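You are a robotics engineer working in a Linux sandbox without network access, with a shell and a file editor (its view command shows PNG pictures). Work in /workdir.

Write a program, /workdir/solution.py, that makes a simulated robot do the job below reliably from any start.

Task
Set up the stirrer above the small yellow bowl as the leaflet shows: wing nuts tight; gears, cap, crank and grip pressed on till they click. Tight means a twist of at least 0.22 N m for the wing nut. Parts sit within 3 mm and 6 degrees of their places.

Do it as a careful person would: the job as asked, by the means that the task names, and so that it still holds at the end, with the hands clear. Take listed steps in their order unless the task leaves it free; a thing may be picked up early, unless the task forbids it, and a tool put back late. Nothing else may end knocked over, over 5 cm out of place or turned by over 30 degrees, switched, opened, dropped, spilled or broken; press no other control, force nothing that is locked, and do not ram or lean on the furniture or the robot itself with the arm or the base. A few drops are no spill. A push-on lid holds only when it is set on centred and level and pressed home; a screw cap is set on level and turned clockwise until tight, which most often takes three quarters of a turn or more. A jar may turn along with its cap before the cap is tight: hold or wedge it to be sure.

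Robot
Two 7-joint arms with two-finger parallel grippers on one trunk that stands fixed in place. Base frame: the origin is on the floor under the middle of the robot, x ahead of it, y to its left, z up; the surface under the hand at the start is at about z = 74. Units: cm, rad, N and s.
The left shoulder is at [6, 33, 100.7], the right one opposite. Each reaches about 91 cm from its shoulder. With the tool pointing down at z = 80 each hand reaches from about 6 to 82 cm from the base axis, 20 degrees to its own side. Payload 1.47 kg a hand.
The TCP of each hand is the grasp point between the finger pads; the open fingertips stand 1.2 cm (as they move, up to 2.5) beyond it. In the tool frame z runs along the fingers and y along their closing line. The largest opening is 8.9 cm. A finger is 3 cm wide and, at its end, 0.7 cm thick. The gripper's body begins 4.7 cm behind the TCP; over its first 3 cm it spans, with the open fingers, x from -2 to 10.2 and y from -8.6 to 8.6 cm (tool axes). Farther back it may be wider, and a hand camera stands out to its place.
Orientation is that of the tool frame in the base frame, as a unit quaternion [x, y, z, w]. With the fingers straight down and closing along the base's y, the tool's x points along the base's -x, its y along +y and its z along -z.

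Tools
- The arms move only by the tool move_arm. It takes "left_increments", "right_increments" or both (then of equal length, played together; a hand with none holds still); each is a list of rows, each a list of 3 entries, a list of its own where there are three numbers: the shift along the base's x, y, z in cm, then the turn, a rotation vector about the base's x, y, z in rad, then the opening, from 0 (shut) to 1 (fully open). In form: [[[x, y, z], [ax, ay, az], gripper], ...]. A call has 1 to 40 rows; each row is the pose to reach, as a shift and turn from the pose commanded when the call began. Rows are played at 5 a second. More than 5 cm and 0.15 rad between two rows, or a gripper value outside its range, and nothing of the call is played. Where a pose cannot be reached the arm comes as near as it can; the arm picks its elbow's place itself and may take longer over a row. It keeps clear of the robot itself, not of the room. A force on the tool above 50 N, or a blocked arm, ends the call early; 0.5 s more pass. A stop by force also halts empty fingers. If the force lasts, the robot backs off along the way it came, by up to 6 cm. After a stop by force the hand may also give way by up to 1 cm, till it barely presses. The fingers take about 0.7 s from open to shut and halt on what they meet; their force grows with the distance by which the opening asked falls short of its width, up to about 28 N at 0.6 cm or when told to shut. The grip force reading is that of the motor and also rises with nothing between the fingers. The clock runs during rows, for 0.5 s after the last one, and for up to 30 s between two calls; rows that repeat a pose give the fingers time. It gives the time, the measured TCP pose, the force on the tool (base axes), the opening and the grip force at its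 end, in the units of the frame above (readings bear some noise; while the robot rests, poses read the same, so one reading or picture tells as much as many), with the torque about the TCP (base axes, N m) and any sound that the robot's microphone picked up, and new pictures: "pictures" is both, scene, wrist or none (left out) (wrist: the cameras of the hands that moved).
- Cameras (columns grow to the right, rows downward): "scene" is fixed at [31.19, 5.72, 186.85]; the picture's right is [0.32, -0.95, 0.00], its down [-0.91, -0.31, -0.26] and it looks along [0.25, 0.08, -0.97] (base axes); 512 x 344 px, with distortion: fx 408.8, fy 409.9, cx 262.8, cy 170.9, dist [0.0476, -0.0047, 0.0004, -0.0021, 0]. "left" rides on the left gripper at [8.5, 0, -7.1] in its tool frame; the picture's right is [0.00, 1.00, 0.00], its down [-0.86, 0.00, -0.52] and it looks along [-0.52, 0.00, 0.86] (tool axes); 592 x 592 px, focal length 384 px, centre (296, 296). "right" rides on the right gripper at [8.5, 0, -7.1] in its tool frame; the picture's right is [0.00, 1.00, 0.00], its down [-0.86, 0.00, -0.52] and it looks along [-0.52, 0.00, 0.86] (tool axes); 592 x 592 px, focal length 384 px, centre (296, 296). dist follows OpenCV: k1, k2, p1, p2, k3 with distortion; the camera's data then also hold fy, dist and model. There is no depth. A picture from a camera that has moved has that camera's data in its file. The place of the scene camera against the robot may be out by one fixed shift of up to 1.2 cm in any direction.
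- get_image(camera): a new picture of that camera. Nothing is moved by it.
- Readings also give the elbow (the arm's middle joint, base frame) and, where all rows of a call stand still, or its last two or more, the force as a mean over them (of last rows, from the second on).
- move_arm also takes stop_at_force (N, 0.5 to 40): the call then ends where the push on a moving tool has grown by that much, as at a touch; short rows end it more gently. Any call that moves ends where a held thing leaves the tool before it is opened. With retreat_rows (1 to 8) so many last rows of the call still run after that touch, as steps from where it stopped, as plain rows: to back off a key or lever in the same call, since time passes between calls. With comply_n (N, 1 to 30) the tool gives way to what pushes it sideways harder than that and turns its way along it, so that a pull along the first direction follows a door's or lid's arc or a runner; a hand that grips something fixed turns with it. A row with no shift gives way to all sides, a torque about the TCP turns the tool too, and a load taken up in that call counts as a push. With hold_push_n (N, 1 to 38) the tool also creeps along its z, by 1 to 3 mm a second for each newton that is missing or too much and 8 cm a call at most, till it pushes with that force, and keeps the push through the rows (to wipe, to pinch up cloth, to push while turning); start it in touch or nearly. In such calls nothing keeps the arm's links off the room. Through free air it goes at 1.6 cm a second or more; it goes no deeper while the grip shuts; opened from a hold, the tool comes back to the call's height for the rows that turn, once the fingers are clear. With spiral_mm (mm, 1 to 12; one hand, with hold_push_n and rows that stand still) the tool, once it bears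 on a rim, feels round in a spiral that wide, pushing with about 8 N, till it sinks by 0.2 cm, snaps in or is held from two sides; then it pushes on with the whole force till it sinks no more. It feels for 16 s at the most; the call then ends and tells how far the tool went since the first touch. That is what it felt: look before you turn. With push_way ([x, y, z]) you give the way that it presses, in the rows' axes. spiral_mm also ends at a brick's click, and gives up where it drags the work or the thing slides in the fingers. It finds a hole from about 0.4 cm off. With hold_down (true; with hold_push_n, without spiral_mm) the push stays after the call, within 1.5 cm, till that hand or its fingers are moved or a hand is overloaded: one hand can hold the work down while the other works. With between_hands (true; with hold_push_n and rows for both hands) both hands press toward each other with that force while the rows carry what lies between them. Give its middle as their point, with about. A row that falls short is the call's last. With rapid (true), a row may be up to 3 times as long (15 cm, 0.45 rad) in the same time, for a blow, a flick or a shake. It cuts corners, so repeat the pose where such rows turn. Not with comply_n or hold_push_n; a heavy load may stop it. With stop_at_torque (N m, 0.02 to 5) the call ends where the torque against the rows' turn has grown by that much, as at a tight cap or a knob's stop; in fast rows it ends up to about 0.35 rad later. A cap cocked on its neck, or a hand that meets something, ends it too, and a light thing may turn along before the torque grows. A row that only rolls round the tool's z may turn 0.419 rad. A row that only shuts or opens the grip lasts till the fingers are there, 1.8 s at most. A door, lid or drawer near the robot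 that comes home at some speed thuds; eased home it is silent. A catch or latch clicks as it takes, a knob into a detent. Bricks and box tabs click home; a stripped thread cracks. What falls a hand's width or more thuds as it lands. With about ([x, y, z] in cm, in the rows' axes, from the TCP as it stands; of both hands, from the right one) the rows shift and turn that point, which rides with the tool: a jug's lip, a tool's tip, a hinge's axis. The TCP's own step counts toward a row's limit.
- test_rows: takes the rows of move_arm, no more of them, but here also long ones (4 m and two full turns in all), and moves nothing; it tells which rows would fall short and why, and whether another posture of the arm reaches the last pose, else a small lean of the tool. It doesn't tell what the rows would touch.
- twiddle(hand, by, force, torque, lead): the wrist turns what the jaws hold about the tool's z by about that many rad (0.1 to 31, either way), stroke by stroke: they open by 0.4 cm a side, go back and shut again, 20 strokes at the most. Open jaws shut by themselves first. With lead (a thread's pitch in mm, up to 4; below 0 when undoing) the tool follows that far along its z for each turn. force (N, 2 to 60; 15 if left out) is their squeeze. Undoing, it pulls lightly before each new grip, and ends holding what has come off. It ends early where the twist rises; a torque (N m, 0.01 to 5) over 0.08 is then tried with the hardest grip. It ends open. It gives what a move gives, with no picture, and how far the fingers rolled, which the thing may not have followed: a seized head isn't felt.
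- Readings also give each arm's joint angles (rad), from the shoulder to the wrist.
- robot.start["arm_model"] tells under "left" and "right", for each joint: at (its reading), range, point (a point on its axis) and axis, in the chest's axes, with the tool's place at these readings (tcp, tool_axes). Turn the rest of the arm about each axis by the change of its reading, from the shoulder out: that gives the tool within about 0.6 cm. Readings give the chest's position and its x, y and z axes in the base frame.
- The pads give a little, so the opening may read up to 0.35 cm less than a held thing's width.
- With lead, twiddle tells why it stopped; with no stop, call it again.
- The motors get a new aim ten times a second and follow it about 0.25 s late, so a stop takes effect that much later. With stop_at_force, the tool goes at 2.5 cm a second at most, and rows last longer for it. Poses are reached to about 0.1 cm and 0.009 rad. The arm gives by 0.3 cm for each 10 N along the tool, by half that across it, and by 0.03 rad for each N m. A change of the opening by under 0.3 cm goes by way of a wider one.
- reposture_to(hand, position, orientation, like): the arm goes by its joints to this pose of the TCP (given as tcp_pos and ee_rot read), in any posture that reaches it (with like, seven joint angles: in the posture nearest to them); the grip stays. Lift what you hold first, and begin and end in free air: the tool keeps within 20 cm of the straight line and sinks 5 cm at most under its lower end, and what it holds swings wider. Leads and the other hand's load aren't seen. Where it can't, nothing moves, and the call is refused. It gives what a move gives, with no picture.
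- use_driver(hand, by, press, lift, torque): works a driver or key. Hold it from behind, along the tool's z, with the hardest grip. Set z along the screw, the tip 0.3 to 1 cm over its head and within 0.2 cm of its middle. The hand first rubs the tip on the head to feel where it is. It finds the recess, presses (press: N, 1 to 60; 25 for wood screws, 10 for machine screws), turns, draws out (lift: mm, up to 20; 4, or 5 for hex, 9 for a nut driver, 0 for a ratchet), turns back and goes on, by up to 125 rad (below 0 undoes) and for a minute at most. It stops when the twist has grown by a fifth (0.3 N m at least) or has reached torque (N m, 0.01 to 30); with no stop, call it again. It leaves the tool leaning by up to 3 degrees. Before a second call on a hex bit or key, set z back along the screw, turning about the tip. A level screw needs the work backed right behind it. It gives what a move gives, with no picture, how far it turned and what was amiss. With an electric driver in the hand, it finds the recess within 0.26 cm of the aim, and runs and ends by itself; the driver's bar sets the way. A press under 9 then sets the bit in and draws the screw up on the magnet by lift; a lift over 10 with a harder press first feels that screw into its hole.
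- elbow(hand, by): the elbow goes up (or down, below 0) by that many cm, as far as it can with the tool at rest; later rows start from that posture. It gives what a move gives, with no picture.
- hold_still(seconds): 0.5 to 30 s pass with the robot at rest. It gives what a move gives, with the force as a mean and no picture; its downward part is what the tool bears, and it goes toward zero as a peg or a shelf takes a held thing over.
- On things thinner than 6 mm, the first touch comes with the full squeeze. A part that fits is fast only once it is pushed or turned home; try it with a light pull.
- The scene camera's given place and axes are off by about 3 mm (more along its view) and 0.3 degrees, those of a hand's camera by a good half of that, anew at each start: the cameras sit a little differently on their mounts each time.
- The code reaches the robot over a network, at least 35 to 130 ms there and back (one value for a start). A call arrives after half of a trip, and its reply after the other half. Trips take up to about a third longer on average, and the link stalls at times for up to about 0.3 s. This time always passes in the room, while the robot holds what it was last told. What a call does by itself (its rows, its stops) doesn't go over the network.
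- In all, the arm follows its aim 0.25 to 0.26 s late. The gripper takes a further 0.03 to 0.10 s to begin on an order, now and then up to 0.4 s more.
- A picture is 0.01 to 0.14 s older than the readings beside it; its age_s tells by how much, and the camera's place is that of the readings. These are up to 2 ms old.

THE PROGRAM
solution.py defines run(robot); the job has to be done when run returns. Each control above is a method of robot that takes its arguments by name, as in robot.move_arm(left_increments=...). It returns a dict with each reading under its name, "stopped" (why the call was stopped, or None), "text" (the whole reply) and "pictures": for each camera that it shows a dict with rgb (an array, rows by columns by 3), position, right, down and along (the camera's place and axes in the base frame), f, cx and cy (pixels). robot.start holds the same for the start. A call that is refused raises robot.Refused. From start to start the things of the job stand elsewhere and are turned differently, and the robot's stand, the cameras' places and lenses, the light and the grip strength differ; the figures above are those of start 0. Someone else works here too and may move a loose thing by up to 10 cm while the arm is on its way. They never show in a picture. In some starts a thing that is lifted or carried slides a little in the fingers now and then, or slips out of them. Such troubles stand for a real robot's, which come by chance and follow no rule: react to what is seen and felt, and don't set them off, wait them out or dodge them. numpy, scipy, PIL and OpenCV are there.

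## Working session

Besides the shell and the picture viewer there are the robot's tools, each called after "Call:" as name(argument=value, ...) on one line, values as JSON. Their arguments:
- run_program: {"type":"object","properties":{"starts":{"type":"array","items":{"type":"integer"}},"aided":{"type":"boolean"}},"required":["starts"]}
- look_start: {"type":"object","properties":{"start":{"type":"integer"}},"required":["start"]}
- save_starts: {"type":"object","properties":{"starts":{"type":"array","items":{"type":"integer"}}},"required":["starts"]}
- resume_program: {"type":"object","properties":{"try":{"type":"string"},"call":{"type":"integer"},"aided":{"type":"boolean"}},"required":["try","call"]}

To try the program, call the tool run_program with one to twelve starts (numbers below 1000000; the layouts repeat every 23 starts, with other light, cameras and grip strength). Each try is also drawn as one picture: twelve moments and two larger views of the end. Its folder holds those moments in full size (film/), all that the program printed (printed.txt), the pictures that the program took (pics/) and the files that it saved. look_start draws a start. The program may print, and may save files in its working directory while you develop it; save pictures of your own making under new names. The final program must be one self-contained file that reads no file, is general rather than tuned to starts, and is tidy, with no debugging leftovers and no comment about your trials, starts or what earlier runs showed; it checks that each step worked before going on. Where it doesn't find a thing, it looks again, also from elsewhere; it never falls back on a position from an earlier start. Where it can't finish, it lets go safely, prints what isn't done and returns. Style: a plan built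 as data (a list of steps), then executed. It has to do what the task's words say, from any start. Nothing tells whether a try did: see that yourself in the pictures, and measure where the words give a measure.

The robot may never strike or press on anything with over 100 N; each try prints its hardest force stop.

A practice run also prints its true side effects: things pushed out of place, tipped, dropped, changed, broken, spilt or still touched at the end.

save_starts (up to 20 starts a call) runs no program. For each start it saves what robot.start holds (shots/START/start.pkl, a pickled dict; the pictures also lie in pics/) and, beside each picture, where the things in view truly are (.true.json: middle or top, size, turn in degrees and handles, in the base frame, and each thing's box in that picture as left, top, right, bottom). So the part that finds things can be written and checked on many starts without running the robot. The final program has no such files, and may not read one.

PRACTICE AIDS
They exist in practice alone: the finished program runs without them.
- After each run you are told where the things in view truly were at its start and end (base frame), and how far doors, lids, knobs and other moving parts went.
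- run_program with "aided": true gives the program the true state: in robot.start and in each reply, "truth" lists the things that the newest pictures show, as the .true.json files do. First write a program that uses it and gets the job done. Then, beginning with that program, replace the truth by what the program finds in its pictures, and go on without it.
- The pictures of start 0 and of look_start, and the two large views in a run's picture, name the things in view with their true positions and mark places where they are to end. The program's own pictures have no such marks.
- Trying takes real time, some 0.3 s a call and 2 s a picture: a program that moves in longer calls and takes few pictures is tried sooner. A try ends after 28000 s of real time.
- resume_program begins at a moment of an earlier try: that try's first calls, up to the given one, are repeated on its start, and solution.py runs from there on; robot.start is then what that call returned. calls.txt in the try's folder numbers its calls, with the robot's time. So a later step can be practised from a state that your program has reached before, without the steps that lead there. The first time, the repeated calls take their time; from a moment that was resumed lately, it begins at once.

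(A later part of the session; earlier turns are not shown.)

Call:
run_program(starts=[4,7,8,15,16,18,19,22])

```text
start 4: the program ran to its end; ended at 1391 s after 779 calls; force stops 3, the hardest at 50 N; side effects: st gear1 is still touched; picture: runs/018_start4/film.png
truly, at the start (base frame, cm): stirrer base middle [44.0, 10.5, 81.7], turned -90.0 degrees; small folding bowl middle [35.1, 46.8, 78.1], turned 65.0 degrees; stirrer bridge middle [28.9, 15.9, 74.6], turned -97.0 degrees; red beater middle [63.2, 36.1, 75.8], turned -123.0 degrees; long pillar middle [34.7, -45.7, 78.1], turned 46.0 degrees; rim clamp middle [40.6, -18.9, 74.5], turned -126.0 degrees; short spacer middle [56.8, 7.9, 75.1], turned 133.0 degrees; white beater middle [63.2, 25.2, 75.7], turned -38.0 degrees; long pillar middle [36.0, -30.2, 78.1], turned 77.0 degrees; rim clamp middle [52.6, -39.1, 74.5], turned -51.0 degrees; short spacer middle [46.5, -11.4, 75.1], turned 82.0 degrees; wing nut middle [57.0, -21.6, 75.1], turned 21.0 degrees; beater gear middle [31.3, -14.0, 75.0], turned 100.0 degrees; beater gear middle [31.2, -23.0, 75.0], turned 170.0 degrees; spindle cap middle [67.0, -19.2, 74.7], turned -141.0 degrees; stirrer crank middle [41.8, -27.6, 75.6], turned 138.0 degrees
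truly, at the end (base frame, cm): stirrer base middle [44.1, 10.4, 81.7], turned -90.0 degrees; small folding bowl middle [35.1, 46.8, 78.1], turned 65.0 degrees; stirrer bridge middle [44.0, 10.3, 86.3], turned -90.0 degrees; red beater middle [44.0, 7.5, 83.9], turned 8.0 degrees; long pillar middle [43.9, -2.4, 79.5], turned 53.0 degrees; rim clamp middle [40.6, -18.8, 74.5], turned -127.0 degrees; white beater middle [44.1, 13.2, 83.4], turned 158.0 degrees; rim clamp middle [52.6, -39.1, 74.5], turned -51.0 degrees; short spacer middle [44.0, -2.4, 84.6], turned 67.0 degrees; wing nut middle [28.0, -5.1, 75.1], turned 1.0 degrees; wing nut middle [57.0, -21.6, 75.1], turned 21.0 degrees; beater gear middle [44.1, 13.2, 89.3], turned 28.0 degrees; beater gear middle [44.1, 13.0, 93.9], turned -113.0 degrees; spindle cap middle [67.0, -19.2, 74.7], turned -141.0 degrees; stirrer crank middle [38.2, -9.2, 75.6], turned 3.0 degrees; crank grip middle [31.1, -33.9, 75.4], turned 177.0 degrees
not done left gear

start 7: the program ran to its end; ended at 1527 s after 874 calls; force stops 0; side effects: none; picture: runs/018_start7/film.png
truly, at the start (base frame, cm): stirrer base middle [49.5, 15.7, 81.7], turned -87.0 degrees; small folding bowl middle [39.9, 48.5, 78.1], turned -1.0 degrees; stirrer bridge middle [33.2, 14.3, 74.6], turned -103.0 degrees; red beater middle [59.8, 58.6, 75.7], turned -59.0 degrees; long pillar middle [64.1, 12.1, 78.1], turned 70.0 degrees; rim clamp middle [62.4, 28.3, 74.5], turned -28.0 degrees; short spacer middle [65.5, -13.9, 75.1], turned -37.0 degrees; white beater middle [64.0, 44.4, 75.7], turned 33.0 degrees; long pillar middle [62.1, 0.4, 78.1], turned 85.0 degrees; rim clamp middle [33.3, -33.6, 74.5],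 turned 168.0 degrees; short spacer middle [44.1, -5.3, 75.1], turned 130.0 degrees; wing nut middle [64.7, -4.0, 75.1], turned 1.0 degrees; wing nut middle [44.4, -15.1, 75.1], turned -63.0 degrees; beater gear middle [41.1, -24.0, 75.0], turned 18.0 degrees; beater gear middle [31.9, -19.0, 75.0], turned -4.0 degrees; spindle cap middle [36.0, -12.6, 74.7], turned 120.0 degrees
truly, at the end (base frame, cm): stirrer base middle [49.5, 15.7, 81.7], turned -86.0 degrees; small folding bowl middle [39.9, 48.5, 78.1], turned -1.0 degrees; stirrer bridge middle [49.5, 15.7, 86.3], turned -86.0 degrees; long pillar middle [50.3, 2.9, 79.5], turned 67.0 degrees; rim clamp middle [33.3, -33.6, 74.5], turned 168.0 degrees; wing nut middle [64.7, -4.0, 75.1], turned 1.0 degrees; wing nut middle [44.4, -15.1, 75.1], turned -63.0 degrees; beater gear middle [41.1, -24.0, 75.0], turned 18.0 degrees; beater gear middle [31.9, -19.0, 75.0], turned -4.0 degrees; spindle cap middle [36.0, -12.6, 74.7], turned 120.0 degrees; stirrer crank middle [51.0, -27.3, 75.6], turned 75.0 degrees; crank grip middle [49.7, -6.4, 75.4], turned -130.0 degrees
not done red beater

start 8: the program ran to its end; ended at 767 s after 411 calls; force stops 0; side effects: none; picture: runs/018_start8/film.png
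truly, at the start (base frame, cm): stirrer base middle [44.7, 14.3, 81.7], turned -90.0 degrees; small folding bowl middle [33.2, 48.8, 78.1], turned -95.0 degrees; stirrer bridge middle [28.3, 18.8, 74.6], turned -107.0 degrees; red beater middle [60.8, 49.7, 75.7], turned -38.0 degrees; long pillar middle [67.0, -15.1, 78.1], turned 174.0 degrees; rim clamp middle [46.1, -14.3, 74.5], turned -7.0 degrees; short spacer middle [58.1, 1.4, 75.1], turned -173.0 degrees; white beater middle [61.0, 55.7, 75.8], turned -49.0 degrees; long pillar middle [58.1, -22.4, 78.1], turned -167.0 degrees; rim clamp middle [43.8, -24.2, 74.5], turned 102.0 degrees; short spacer middle [25.2, 0.9, 75.1], turned -8.0 degrees; wing nut middle [29.0, -24.9, 75.1], turned 68.0 degrees; wing nut middle [43.4, -33.5, 75.1], turned 120.0 degrees; beater gear middle [36.3, -24.6, 75.0], turned -104.0 degrees; beater gear middle [29.6, -14.9, 75.0], turned -97.0 degrees; spindle cap middle [60.1, -11.0, 74.7], turned -62.0 degrees
truly, at the end (base frame, cm): stirrer base middle [44.6, 14.3, 81.7], turned -90.0 degrees; small folding bowl middle [44.4, 14.4, 79.5], turned -160.0 degrees; stirrer bridge middle [44.6, 14.3, 87.3], turned -90.0 degrees; red beater middle [60.8, 49.7, 75.7], turned -38.0 degrees; long pillar middle [44.5, 27.1, 79.5], turned 141.0 degrees; white beater middle [61.0, 55.7, 75.8], turned -49.0 degrees; long pillar middle [44.7, 1.5, 79.5], turned -112.0 degrees; rim clamp middle [44.7, 2.7, 84.0], turned 91.0 degrees; wing nut middle [44.6, 27.1, 89.0], turned 134.0 degrees; wing nut middle [46.4, -3.5, 74.8], turned 170.0 degrees; beater gear middle [36.3, -24.6, 75.0], turned -104.0 degrees; beater gear middle [29.6, -14.9, 75.0], turned -97.0 degrees; spindle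 cap middle [60.1, -11.0, 74.7], turned -62.0 degrees; stirrer crank middle [39.4, -15.0, 75.6], turned -49.0 degrees; crank grip middle [34.4, -6.7, 75.4], turned -139.0 degrees; leaflet middle [74.3, 21.5, 87.3], turned -86.0 degrees
not done right wing nut

start 15: the program ran to its end; ended at 738 s after 431 calls; force stops 0; side effects: none; picture: runs/018_start15/film.png
truly, at the start (base frame, cm): stirrer base middle [54.3, 18.9, 81.7], turned -90.0 degrees; small folding bowl middle [44.2, 59.1, 78.1], turned 159.0 degrees; stirrer bridge middle [38.6, 13.1, 74.6], turned -82.0 degrees; red beater middle [75.6, 42.5, 75.7], turned 100.0 degrees; long pillar middle [29.7, 2.6, 78.1], turned -93.0 degrees; rim clamp middle [78.7, -17.1, 74.5], turned 74.0 degrees; short spacer middle [70.7, 7.5, 75.1], turned -168.0 degrees; white beater middle [74.0, 31.5, 75.7], turned 144.0 degrees; long pillar middle [58.2, -7.2, 78.1], turned -109.0 degrees; rim clamp middle [36.9, -19.9, 74.5], turned 131.0 degrees; short spacer middle [38.4, -13.8, 75.1], turned -58.0 degrees; wing nut middle [68.9, 1.0, 75.1], turned 14.0 degrees; wing nut middle [76.3, -9.6, 75.1], turned 150.0 degrees; beater gear middle [44.3, -31.1, 75.0], turned -121.0 degrees; beater gear middle [49.5, -2.1, 75.0], turned 157.0 degrees; spindle cap middle [45.5, -21.0, 74.7], turned 105.0 degrees
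truly, at the end (base frame, cm): stirrer base middle [54.3, 18.9, 81.7], turned -90.0 degrees; small folding bowl middle [44.2, 59.1, 78.1], turned 159.0 degrees; stirrer bridge middle [38.6, 13.1, 74.6], turned -82.0 degrees; long pillar middle [29.7, 2.6, 78.1], turned -93.0 degrees; short spacer middle [70.7, 7.5, 75.1], turned -168.0 degrees; white beater middle [74.0, 31.5, 75.7], turned 144.0 degrees; long pillar middle [54.2, 31.6, 79.5], turned -69.0 degrees; rim clamp middle [36.9, -19.9, 74.5], turned 131.0 degrees; short spacer middle [38.4, -13.8, 75.1], turned -58.0 degrees; wing nut middle [68.9, 1.0, 75.1], turned 14.0 degrees; beater gear middle [44.3, -31.1, 75.0], turned -121.0 degrees; beater gear middle [49.5, -2.1, 75.0], turned 157.0 degrees; spindle cap middle [45.5, -21.0, 74.7], turned 105.0 degrees; stirrer crank middle [70.4, -5.2, 75.6], turned 65.0 degrees; crank grip middle [61.2, -30.5, 75.4], turned -101.0 degrees; green cover shell middle [49.0, 101.5, 74.7], turned -90.0 degrees
not done right pillar

start 16: the program ran to its end; ended at 1317 s after 727 calls; force stops 0; side effects: none; picture: runs/018_start16/film.png
truly, at the start (base frame, cm): stirrer base middle [51.6, 27.1, 81.7], turned 89.0 degrees; small folding bowl middle [47.7, 65.5, 78.1], turned -104.0 degrees; stirrer bridge middle [34.2, 26.7, 74.6], turned -91.0 degrees; red beater middle [70.8, 29.2, 75.7], turned 146.0 degrees; long pillar middle [47.4, -28.2, 78.1], turned -167.0 degrees; rim clamp middle [76.0, -6.0, 74.5], turned -9.0 degrees; short spacer middle [73.4, -14.6, 75.1], turned 46.0 degrees; white beater middle [71.9, 42.6, 75.7], turned 154.0 degrees; long pillar middle [68.9, 3.6, 78.1], turned -96.0 degrees; rim clamp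 middle [65.8, 15.0, 74.5], turned 11.0 degrees; short spacer middle [48.0, -5.4, 75.1], turned 150.0 degrees; wing nut middle [61.9, -24.1, 75.1], turned 136.0 degrees; wing nut middle [30.4, 1.1, 75.1], turned -93.0 degrees; beater gear middle [40.9, 1.1, 75.0], turned -40.0 degrees; beater gear middle [53.2, 3.5, 75.0], turned -124.0 degrees; spindle cap middle [69.5, -3.9, 74.7], turned -62.0 degrees
truly, at the end (base frame, cm): stirrer base middle [51.6, 27.2, 81.7], turned 89.0 degrees; small folding bowl middle [51.5, 27.1, 79.5], turned -167.0 degrees; stirrer bridge middle [51.5, 27.1, 87.3], turned -91.0 degrees; red beater middle [70.8, 29.2, 75.7], turned 146.0 degrees; white beater middle [71.9, 42.6, 75.7], turned 154.0 degrees; long pillar middle [51.8, 40.0, 79.5], turned -45.0 degrees; rim clamp middle [51.8, 38.7, 84.0], turned -90.0 degrees; wing nut middle [51.8, 40.0, 89.0], turned -32.0 degrees; wing nut middle [30.4, 1.1, 75.1], turned -93.0 degrees; beater gear middle [40.9, 1.1, 75.0], turned -40.0 degrees; stirrer crank middle [72.0, 24.8, 75.6], turned 82.0 degrees
not done right wing nut

start 18: the program ran to its end; ended at 985 s after 588 calls; force stops 3, the hardest at 50 N; side effects: none; picture: runs/018_start18/film.png
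truly, at the start (base frame, cm): stirrer base middle [64.1, 23.6, 81.7], turned 90.0 degrees; small folding bowl middle [45.5, 56.4, 78.1], turned -113.0 degrees; stirrer bridge middle [42.2, 25.6, 74.6], turned -97.0 degrees; red beater middle [67.3, 65.6, 75.7], turned 114.0 degrees; long pillar middle [57.5, -7.6, 78.1], turned 139.0 degrees; rim clamp middle [51.6, -1.2, 74.5], turned -121.0 degrees; short spacer middle [42.1, -6.7, 75.1], turned -26.0 degrees; white beater middle [73.6, 45.8, 75.7], turned -2.0 degrees; long pillar middle [47.6, -14.9, 78.1], turned -96.0 degrees; rim clamp middle [41.7, 4.4, 74.5], turned 65.0 degrees; short spacer middle [50.3, 10.8, 75.1], turned 43.0 degrees; wing nut middle [74.1, -4.1, 75.1], turned 103.0 degrees; wing nut middle [56.9, -13.2, 75.1], turned -154.0 degrees; beater gear middle [44.2, -26.6, 75.0], turned -72.0 degrees; beater gear middle [57.1, -20.9, 75.0], turned 1.0 degrees; spindle cap middle [79.2, -14.9, 74.7], turned -146.0 degrees
truly, at the end (base frame, cm): stirrer base middle [64.2, 23.7, 81.7], turned 90.0 degrees; small folding bowl middle [45.5, 56.4, 78.1], turned -113.0 degrees; stirrer bridge middle [64.2, 23.7, 86.3], turned -90.0 degrees; red beater middle [64.2, 21.0, 83.9], turned -37.0 degrees; long pillar middle [64.1, 36.5, 79.5], turned 177.0 degrees; rim clamp middle [51.6, -1.2, 74.5], turned -121.0 degrees; white beater middle [64.2, 26.6, 83.4], turned -116.0 degrees; long pillar middle [64.2, 10.8, 79.5], turned -61.0 degrees; rim clamp middle [41.7, 4.4, 74.5], turned 65.0 degrees; wing nut middle [56.9, -13.2, 75.1], turned -154.0 degrees; beater gear middle [64.2, 26.6, 89.3], turned -108.0 degrees; beater gear middle [43.8, 36.1, 75.0], turned -38.0 degrees; stirrer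 crank middle [67.0, -11.8, 76.3], turned -150.0 degrees; crank grip middle [50.1, 23.1, 75.4], turned -111.0 degrees
not done left gear

start 19: the program ran to its end; ended at 1207 s after 707 calls; force stops 1, the hardest at 50 N; side effects: st gear0 is still touched; picture: runs/018_start19/film.png
truly, at the start (base frame, cm): stirrer base middle [50.0, 20.0, 81.7], turned -90.0 degrees; small folding bowl middle [39.8, 52.6, 78.1], turned -172.0 degrees; stirrer bridge middle [31.9, 20.8, 74.6], turned -85.0 degrees; red beater middle [63.8, 56.5, 75.8], turned -21.0 degrees; long pillar middle [42.5, -1.7, 78.1], turned 108.0 degrees; rim clamp middle [62.5, 4.6, 74.5], turned 144.0 degrees; short spacer middle [37.8, -4.5, 75.1], turned 179.0 degrees; white beater middle [53.3, 66.5, 75.7], turned -175.0 degrees; long pillar middle [29.5, -19.6, 78.1], turned 146.0 degrees; rim clamp middle [34.0, -12.7, 74.5], turned 25.0 degrees; short spacer middle [57.5, -31.0, 75.1], turned -21.0 degrees; wing nut middle [50.3, -21.1, 75.1], turned -77.0 degrees; wing nut middle [44.4, -19.9, 75.1], turned 75.0 degrees; beater gear middle [28.8, 0.2, 75.0], turned -115.0 degrees; beater gear middle [43.8, -8.9, 75.0], turned 90.0 degrees; spindle cap middle [33.8, -6.7, 74.7], turned -176.0 degrees
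truly, at the end (base frame, cm): stirrer base middle [50.1, 20.1, 81.7], turned -90.0 degrees; small folding bowl middle [39.8, 52.6, 78.1], turned -172.0 degrees; stirrer bridge middle [50.0, 20.1, 86.3], turned -90.0 degrees; red beater middle [50.0, 17.3, 83.9], turned 50.0 degrees; long pillar middle [50.0, 32.9, 79.5], turned 158.0 degrees; rim clamp middle [62.5, 4.6, 74.5], turned 144.0 degrees; white beater middle [50.0, 23.0, 83.4], turned -127.0 degrees; long pillar middle [50.0, 7.2, 79.5], turned 170.0 degrees; rim clamp middle [34.0, -12.7, 74.5], turned 25.0 degrees; short spacer middle [50.1, 7.2, 84.6], turned 22.0 degrees; wing nut middle [50.3, -21.1, 75.1], turned -77.0 degrees; wing nut middle [44.4, -19.9, 75.1], turned 75.0 degrees; beater gear middle [50.1, 22.6, 94.1], turned 127.0 degrees; beater gear middle [50.0, 23.0, 89.3], turned 112.0 degrees; spindle cap middle [33.8, -6.7, 74.7], turned -176.0 degrees; stirrer crank middle [48.3, -0.4, 75.6], turned -137.0 degrees
not done left gear

start 22: the program ran to its end; ended at 1016 s after 569 calls; force stops 0; side effects: none; picture: runs/018_start22/film.png
truly, at the start (base frame, cm): stirrer base middle [60.0, 10.0, 81.7], turned -90.0 degrees; small folding bowl middle [46.1, 45.2, 78.1], turned -57.0 degrees; stirrer bridge middle [46.1, 8.9, 74.6], turned -84.0 degrees; red beater middle [75.8, 31.6, 75.7], turned 6.0 degrees; long pillar middle [75.3, 10.9, 78.1], turned 134.0 degrees; rim clamp middle [54.8, -22.5, 74.5], turned -9.0 degrees; short spacer middle [54.9, -11.1, 75.1], turned 74.0 degrees; white beater middle [77.1, 41.9, 75.8], turned 23.0 degrees; long pillar middle [59.5, -13.2, 78.1], turned 34.0 degrees; rim clamp middle [60.8, -32.6, 74.5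], turned 101.0 degrees; short spacer middle [39.0, -1.6, 75.1], turned 59.0 degrees; wing nut middle [73.9, -13.8, 75.1], turned 155.0 degrees; wing nut middle [49.4, -28.4, 75.1], turned -148.0 degrees; beater gear middle [45.7, -18.1, 75.0], turned -43.0 degrees; beater gear middle [40.5, -37.6, 75.0], turned 34.0 degrees; spindle cap middle [36.7, -10.5, 74.7], turned -37.0 degrees
truly, at the end (base frame, cm): stirrer base middle [60.0, 10.0, 81.7], turned -90.0 degrees; small folding bowl middle [46.1, 45.2, 78.1], turned -57.0 degrees; stirrer bridge middle [59.9, 10.0, 86.3], turned -90.0 degrees; red beater middle [75.8, 31.6, 75.7], turned 6.0 degrees; long pillar middle [60.0, -2.8, 79.5], turned 147.0 degrees; rim clamp middle [54.8, -22.5, 74.5], turned -9.0 degrees; white beater middle [60.0, 12.8, 83.4], turned 29.0 degrees; long pillar middle [60.0, 22.8, 79.5], turned 118.0 degrees; rim clamp middle [60.8, -32.6, 74.5], turned 101.0 degrees; wing nut middle [73.9, -13.8, 75.1], turned 155.0 degrees; wing nut middle [49.4, -28.4, 75.1], turned -148.0 degrees; beater gear middle [40.5, -37.6, 75.0], turned 34.0 degrees; stirrer crank middle [74.5, -29.4, 75.6], turned -153.0 degrees; crank grip middle [48.1, -37.2, 75.4], turned 128.0 degrees
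not done white beater
```

```bash
cd /workdir; ls; wc -l src/*.py dev/x_*.py; ls runs | tail -20
```

```text
dev
pics
runs
shots
solution.py
src
src_old1
src_old2
src_old3
start0
   12 src/00_head.py
  125 src/10_geometry.py
  190 src/20_shapes.py
  404 src/30_sight.py
  165 src/40_arm.py
  227 src/50_room.py
  170 src/60_grasps.py
  522 src/70_work.py
   22 src/80_plan.py
   21 dev/x_1.py
   26 dev/x_survey.py
   82 dev/x_trace.py
 1966 total
014_start15
014_start16
014_start18
014_start19
014_start20
014_start22
014_start4
014_start7
014_start8
015_start18
016_start18
017_start16
018_start15
018_start16
018_start18
018_start19
018_start22
018_start4
018_start7
018_start8
```

```bash
cd /workdir; cat src/00_head.py src/10_geometry.py src/20_shapes.py
```

```text
"""Sets up the bowl stirrer as its leaflet shows."""

import functools
import itertools
import math
from dataclasses import dataclass, field

import cv2
import numpy as np
from scipy.spatial import ConvexHull, cKDTree
from scipy.spatial.transform import Rotation

# ---------------------------------------------------------------- geometry

X, Y, Z = np.eye(3)
TABLE = 74.0


def unit(vector):
    return np.asarray(vector, float) / np.linalg.norm(vector)


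def frame(position=(0, 0, 0), rotation=np.eye(3)):
    pose = np.eye(4)
    pose[:3, :3], pose[:3, 3] = rotation, position
    return pose


def shift(x=0.0, y=0.0, z=0.0):
    return frame((x, y, z))


def turn(vector):
    return frame(rotation=Rotation.from_rotvec(vector).as_matrix())


def inverse(pose):
    return np.linalg.inv(pose)


def apply(pose, points):
    return np.asarray(points) @ pose[:3, :3].T + pose[:3, 3]


def rotation_vector(pose):
    return Rotation.from_matrix(pose[:3, :3]).as_rotvec()


def difference(new, old):
    """Shift and turn, in the base's axes, that lead from one pose to another."""
    return np.r_[new[:3, 3] - old[:3, 3], rotation_vector(new[:3, :3] @ old[:3, :3].T)]


def moved(pose, step):
    """The pose after a shift and a turn about its own origin, in the base's axes."""
    return frame(pose[:3, 3] + step[:3], turn(step[3:])[:3, :3] @ pose[:3, :3])


def yaw_of(pose):
    return math.atan2(pose[1, 0], pose[0, 0])


def wrap(angle, period=2 * np.pi):
    return (angle + period / 2) % period - period / 2


def circle(radius, z, x=0.0, y=0.0):
    angles = np.linspace(0, 2 * np.pi, 24 if radius < 2 else 60, endpoint=False)
    radius *= 1 + angles[1] ** 2 / 12
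    return np.c_[x + radius * np.cos(angles), y + radius * np.sin(angles), np.full_like(angles, z)]


def rounded(x0, x1, half, corner, z):
    """Outline of a rectangle with round corners."""
    angles = np.linspace(0, np.pi / 2, 4)
    centres = [(x1 - corner, half - corner), (x0 + corner, half - corner),
               (x0 + corner, corner - half), (x1 - corner, corner - half)]
    return np.array([(x + corner * np.cos(a + k * np.pi / 2), y + corner * np.sin(a + k * np.pi / 2), z)
                     for k, (x, y) in enumerate(centres) for a in angles])


def corners(xs, ys, zs):
    return np.array(list(itertools.product(xs, ys, zs)), float)


class Solid:
    """The convex hull of some points."""

    def __init__(self, *groups):
        points = np.vstack(groups)
        hull = ConvexHull(points)
        self.points = points[hull.vertices]
        self.faces = points[hull.simplices]
        self.planes = np.unique(hull.equations.round(5), axis=0)
        self.centre = (points.min(0) + points.max(0)) / 2
        self.radius = np.linalg.norm(points - self.centre, axis=1).max()

    def distance(self, points):
        return (points @ self.planes[:, :3].T + self.planes[:, 3]).max(-1)

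    def hides(self, eye, points, margin):
        """Which of the points cannot be seen from the eye."""
        rays = points - eye
        nearest = np.clip(rays @ (self.centre - eye) / (rays ** 2).sum(1), 0, 1)[:, None] * rays + eye
        hidden = np.linalg.norm(nearest - self.centre, axis=1) < self.radius + margin
        if hidden.any():
            outside = self.planes[:, :3] @ eye + self.planes[:, 3] - margin
            rate = rays[hidden] @ self.planes[:, :3].T + 1e-9
            when = -outside / rate
            enter = np.where(rate < 0, when, 0).max(1)
            hidden[hidden] = enter < np.minimum(np.where(rate > 0, when, 1).min(1), 1)
        return hidden

    def surface(self, spacing):
        """Points spread over the surface."""
        points = []
        for a, b, c in self.faces:
            n = int(max(np.linalg.norm([b - a, c - a, c - b], axis=1)) / spacing) + 1
            i, j = np.nonzero(np.add.outer(np.arange(n + 1), np.arange(n + 1)) <= n)
            points.append(a + np.outer(i / n, b - a) + np.outer(j / n, c - a))
        points = np.vstack(points)
        return points[np.unique((points / spacing).round(), axis=0, return_index=True)[1]]


def lathe(*profile, x=0.0):
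    """A solid of revolution from pairs of radius and height."""
    return Solid(*[circle(radius, z, x) for radius, z in profile])


def slab(x0, x1, half, corner, z0, z1):
    return Solid(rounded(x0, x1, half, corner, z0), rounded(x0, x1, half, corner, z1))


def box(xs, ys, zs):
    return Solid(corners(xs, ys, zs))


# ---------------------------------------------------------------- the things

@dataclass(eq=False)
class Hold:
    """A line on a thing along which the pads can close on it: z runs up the line and y across it."""

    pose: np.ndarray
    length: float
    width: float
    cost: float = 0.0


def holds(low, high, width, x=0.0, turns=(0,), cost=0.0):
    return [Hold(shift(x, 0, low) @ turn(Z * angle), high - low, width, cost) for angle in turns]


@dataclass(eq=False)
class Shape:
    """A kind of thing, in its own frame; z is up once it is in its place."""

    name: str
    solids: list                                # convex pieces; the first `painted` bear the colour
    rims: list = field(default_factory=list)    # edges of holes in faces that look along z
    colour: str = ""
    painted: int = 9
    rests: tuple = ((0, 0),)                    # pitch and roll of the ways in which it may lie
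    period: float = 0.0                         # the least turn about z that shows; 0 if it is round
    count: int = 1
    wires: list = field(default_factory=list)   # pieces that take up room but are seen through
    holds: list = field(default_factory=list)
    mouth: np.ndarray = None                    # the opening through which its rims are seen, if it is hollow
    flip: np.ndarray = None                     # the move that turns it over, if it looks the same then
    tips: "Shape" = None                        # the ends of the pins on which it takes other parts

    def cloud(self):
        return np.vstack([solid.surface(0.5 if solid.radius < 6 else 0.9) for solid in self.solids + self.wires])

    def points(self):
        return np.vstack([solid.points for solid in self.solids + self.wires])

    def heart(self):
        """The middle of the coloured pieces."""
        points = np.vstack([solid.points for solid in self.solids[:self.painted]])
        return (points.min(0) + points.max(0)) / 2


@dataclass(eq=False)
class Thing:
    shape: Shape
    pose: np.ndarray
    carrier: "Thing" = None                     # what it has been mounted on
    needed: float = 0.5                         # the match at which a picture counts as showing it

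    @property
    def heart(self):
        return apply(self.pose, self.shape.heart)

    @property
    def cloud(self):
        return apply(self.pose, self.shape.cloud)


def joined(things):
    """Some things as one, in the frame of the first."""
    shape = Shape("whole", [], period=2 * np.pi)
    for thing in things:
        pose = inverse(things[0].pose) @ thing.pose
        shape.solids += [Solid(apply(pose, solid.points)) for solid in thing.shape.solids]
        shape.wires += [Solid(apply(pose, solid.points)) for solid in thing.shape.wires]
        shape.rims += [apply(pose, rim) for rim in thing.shape.rims if thing.shape.mouth is None]
    return Thing(shape, things[0].pose)


QUARTER = np.pi / 2
PLATE_TOP, ROD_TOP, ROD_SPREAD, BEATER_SPREAD, CRANK_THROW = 1.4, 15.4, 12.8, 2.8, 5.0


def pin(low, top, x=0.0):
    return lathe((0.39, low), (0.39, top - 0.1), (0.29, top), x=x)


def tips(top, *xs):
    return Shape("tips", [pin(top - 1.45, top, x) for x in xs], [circle(0.29, top, x) for x in xs])


def turned_over(height):
    return shift(z=height) @ turn(X * np.pi)


def tube(name, length, grips):
    return Shape(name, [lathe((1.08, 0), (1.08, length))], [circle(0.46, length)], "black",
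                 rests=((0, 0), (QUARTER, 0)), count=2, holds=grips, flip=turned_over(length))


def beater(colour, top):
    solids = [lathe((1.98, 0), (1.98, 1.5)), lathe((1.3, -1.5), (1.59, -1.2), (1.59, 0)),
              pin(1.5, top), lathe((0.25, -5.6), (0.25, -1.5))]
    cage = lathe((0.3, -11.1), (1.3, -10.1), (1.3, -7), (0.25, -5.6))
    grips = (holds(1.75, top, 0.78) + holds(0.25, 1.5, 3.96, cost=0.3) + holds(-0.8, 1.5, 3.96, cost=0.2)
             + holds(-5.2, -1.7, 0.55, cost=0.8))
    return Shape(colour + " beater", solids, [], colour, 2, ((1.48, 0), (0, 0)), wires=[cage], holds=grips,
                 tips=tips(top, 0))


def wing(side):
    points = [(0.7, 0.25), (1.5, 0.3), (2.1, 1.35), (2.05, 2.15), (1.35, 2.2), (0.7, 1.25)]
    return Solid([(side * x, y, z) for x, z in points for y in (-0.16, 0.16)])


BASE = Shape("base", [slab(-14.92, 14.92, 7.43, 0.75, 0, PLATE_TOP)]
             + [pin(PLATE_TOP, ROD_TOP, x) for x in (-ROD_SPREAD, ROD_SPREAD)],
             [circle(6.85, 1.8), circle(5.98, 1.8)], period=np.pi, tips=tips(ROD_TOP, -ROD_SPREAD, ROD_SPREAD))
RACK = Shape("rack", [box((-8.2, 8.2), (-2.8, 2.8), zs) for zs in ((11.3, 12.5), (0, 0.5))]
             + [box(xs, (-2.8, 2.8), (0.5, 11.3)) for xs in ((-8.2, -7.2), (7.2, 8.2))],
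             [circle(1.73, 12.5, x) for x in (-3.7, 3.7)], period=np.pi)
STRIP = Shape("peg strip", [box((-11, 11), (-2.4, 2.4), (0, 0.8))], period=np.pi,
              wires=[box((-9, 9), (-0.5, 0.5), (0.8, 3.0))])
LEAFLET = Shape("leaflet", [box((0, 19), (-21, 21), (0, 0.4)),
                            Solid(corners((0, 0.5), (-21, 21), (0.5,)), corners((15, 15.5), (-21, 21), (26.6,)))],
                period=2 * np.pi)
BOWL = Shape("bowl", [lathe((9.98, 7.5), (9.98, 8.2))], [circle(8.81, 6.95), circle(6.03, 1.83)],
             wires=[lathe((5.6, 0), (6.2, 1.8), (9.1, 7), (9.1, 7.5))], mouth=circle(8.7, 8.2),
             holds=[Hold(shift(0, 9.41, 7.77) @ turn(-X * 0.625) @ shift(z=-3.1) @ turn(Z * angle), 3.4, 1.25)
                    for angle in (0, np.pi)])
BOWL.cloud = np.vstack([circle(radius, z) for radius, z in (
    (2, 0.3), (4, 0.3), (5.6, 0), (6.1, 1.8), (6.8, 3.1), (7.5, 4.4), (8.2, 5.7), (8.9, 7), (8.9, 8.2), (10, 7.5), (10, 8.2))])
BRIDGE = Shape("bridge", [slab(-14.47, 14.47, 2.58, 0.57, 0, 1.2)],
               [circle(radius, 1.2, side * x) for radius, x in ((1.67, BEATER_SPREAD), (0.48, ROD_SPREAD))
                for side in (1, -1)], period=np.pi,
               holds=[holds(0.2, 1.2, 5.16, x, cost=0.05 * abs(x))[0] for x in (0, 5.5, -5.5, 8.5, -8.5)])
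PILLAR = tube("pillar", 8.15, holds(6.5, 8.15, 2.16) + holds(3.5, 8.15, 2.16, cost=0.1))
SPACER = tube("spacer", 2.2, holds(0.35, 2.2, 2.16))
CLAMP = Shape("rim clamp", [slab(-1.35, 4.01, 1.29, 0.47, 0, 1)], [circle(0.47, 1)], "blue",
              rests=((0, 0), (0, QUARTER)), period=2 * np.pi, count=2, flip=turned_over(1),
              holds=holds(0.22, 1, 2.58, 0.5) + holds(0.22, 1, 2.58, 0.5, (np.pi,), 0.1)
              + holds(0.22, 1, 5.36, 1.33, (QUARTER, -QUARTER), 0.3))
NUT = Shape("wing nut", [lathe((0.89, 0), (0.89, 1.2)), wing(1), wing(-1)], [circle(0.42, 1.2)], "grey",
            period=np.pi, count=2, holds=holds(0.3, 1.2, 1.78))
WHITE, RED = beater("white", 4.5), beater("red", 5.4)
GEAR = Shape("gear", [lathe((2.63, 0), (2.63, 0.82)), lathe((1.09, 0.82), (1.09, 2))], [circle(0.42, 2)], "orange",
             count=2, holds=holds(1.0, 2, 2.18))
CAP = Shape("cap", [lathe((0.78, 0), (0.78, 1.2), (0.58, 1.38))], [], "black", rests=((0, 0), (QUARTER, 0)),
            holds=holds(0.25, 1.2, 1.56))
GRIP = Shape("grip", [lathe((1.08, 0), (1.08, 1.6)), lathe((1.08, 1.6), (1.23, 1.95), (1.23, 2.63), (0.98, 2.93))],
             [], "black", rests=((0, 0), (1.5, 0)), holds=holds(0.9, 2.63, 2.46))
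CRANK = Shape("crank", [lathe((1.09, 0), (1.09, 1.87)),
                        Solid(*[rounded(x, x + 0.9, half, 0.4, z) for x, half in ((-1.07, 1.03), (4.8, 0.73))
                                for z in (1.87, 2.8)]),
                        pin(2.8, 4.25, CRANK_THROW)], [], "red", 2,
              ((0.36, 0.15), (0.36, -0.15), (0, QUARTER), (0, -QUARTER)), 2 * np.pi,
              holds=holds(0.3, 1.87, 2.18) + holds(0.3, 1.87, 2.18, 0, (np.pi,), 0.1)
              + holds(0.2, 2.8, 6.78, 2.31, (QUARTER, -QUARTER), 0.8),
              tips=tips(4.25, CRANK_THROW))
POST = Shape("arm's foot", [lathe((7, 0), (7, 34))])
LOOSE = (GEAR, CLAMP, CRANK, RED, WHITE, PILLAR, GRIP, SPACER, CAP, NUT)

MOUNT = frame((8.5, 0, -7.12), np.array([[0, -0.856, -0.517], [1, 0, 0], [0, -0.517, 0.856]]))
FULL_WIDTH = 8.88
FINGER_EDGES = np.array([[(1.11, 4.45, 1.09), (-1.09, 4.45, 1.08)], [(-1.51, 4.45, 0.62), (-1.51, 4.45, -2.39)],
                         [(1.59, 5.12, 0.7), (1.59, 5.12, -0.56)], [(1.49, 4.75, 1.04), (1.49, 5.14, 1.04)],
                         [(1.18, 5.52, -0.62), (1.18, 5.53, -2.69)]])


def tip_reach(width):
    """How far the fingertips stand beyond the TCP at an opening."""
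    return float(np.interp(width, [0, 2.7, 4.0, 5.3, 7.1, 8.9], [2.48, 2.52, 2.42, 2.26, 1.88, 1.22]))


@functools.lru_cache(maxsize=None)
def finger_solids(width):
    tip, half = tip_reach(width), width / 2
    knuckle = corners((-1.3, 1.3), np.array([-2, 0]) + 5.75 + 0.33 * width, np.array([-1.3, 0.9]) + tip - 7.7)
    pivot = corners((-1.5, 1.5), (half + 0.3, half + 1.75), (tip - 4.9, tip - 3.5))
    parts = [corners((-1.5, 1.5), (half, half + 0.7), (tip - 1.4, tip)),
             corners((-1.5, 1.5), (half, half + 1.35), (tip - 4.2, tip - 1.3)),
             np.vstack([pivot, knuckle]),
             np.vstack([pivot, corners((-1.5, 1.5), (1.0, 2.6), (-6, -4.7))])]
    return [Solid(points * (1, side, 1)) for points in parts for side in (1, -1)]


HAND_BODY = [Solid(corners((-2.1, 2.1), (-4.6, 4.6), (-4.7,)), corners((-3.1, 3.1), (-5.4, 5.4), (-7,)),
                   corners((-4, 4), (-5.4, 5.4), (-16,))),
             box((-6, -3), (-1.8, 1.8), (-12.8, -8.4)),
             Solid(corners((7.3, 10.6), (-1.6, 1.6), (-9.6, -6.2)), corners((3,), (-1, 1), (-13.2, -11))),
             lathe((4.7, -15), (4.7, -31))]
```

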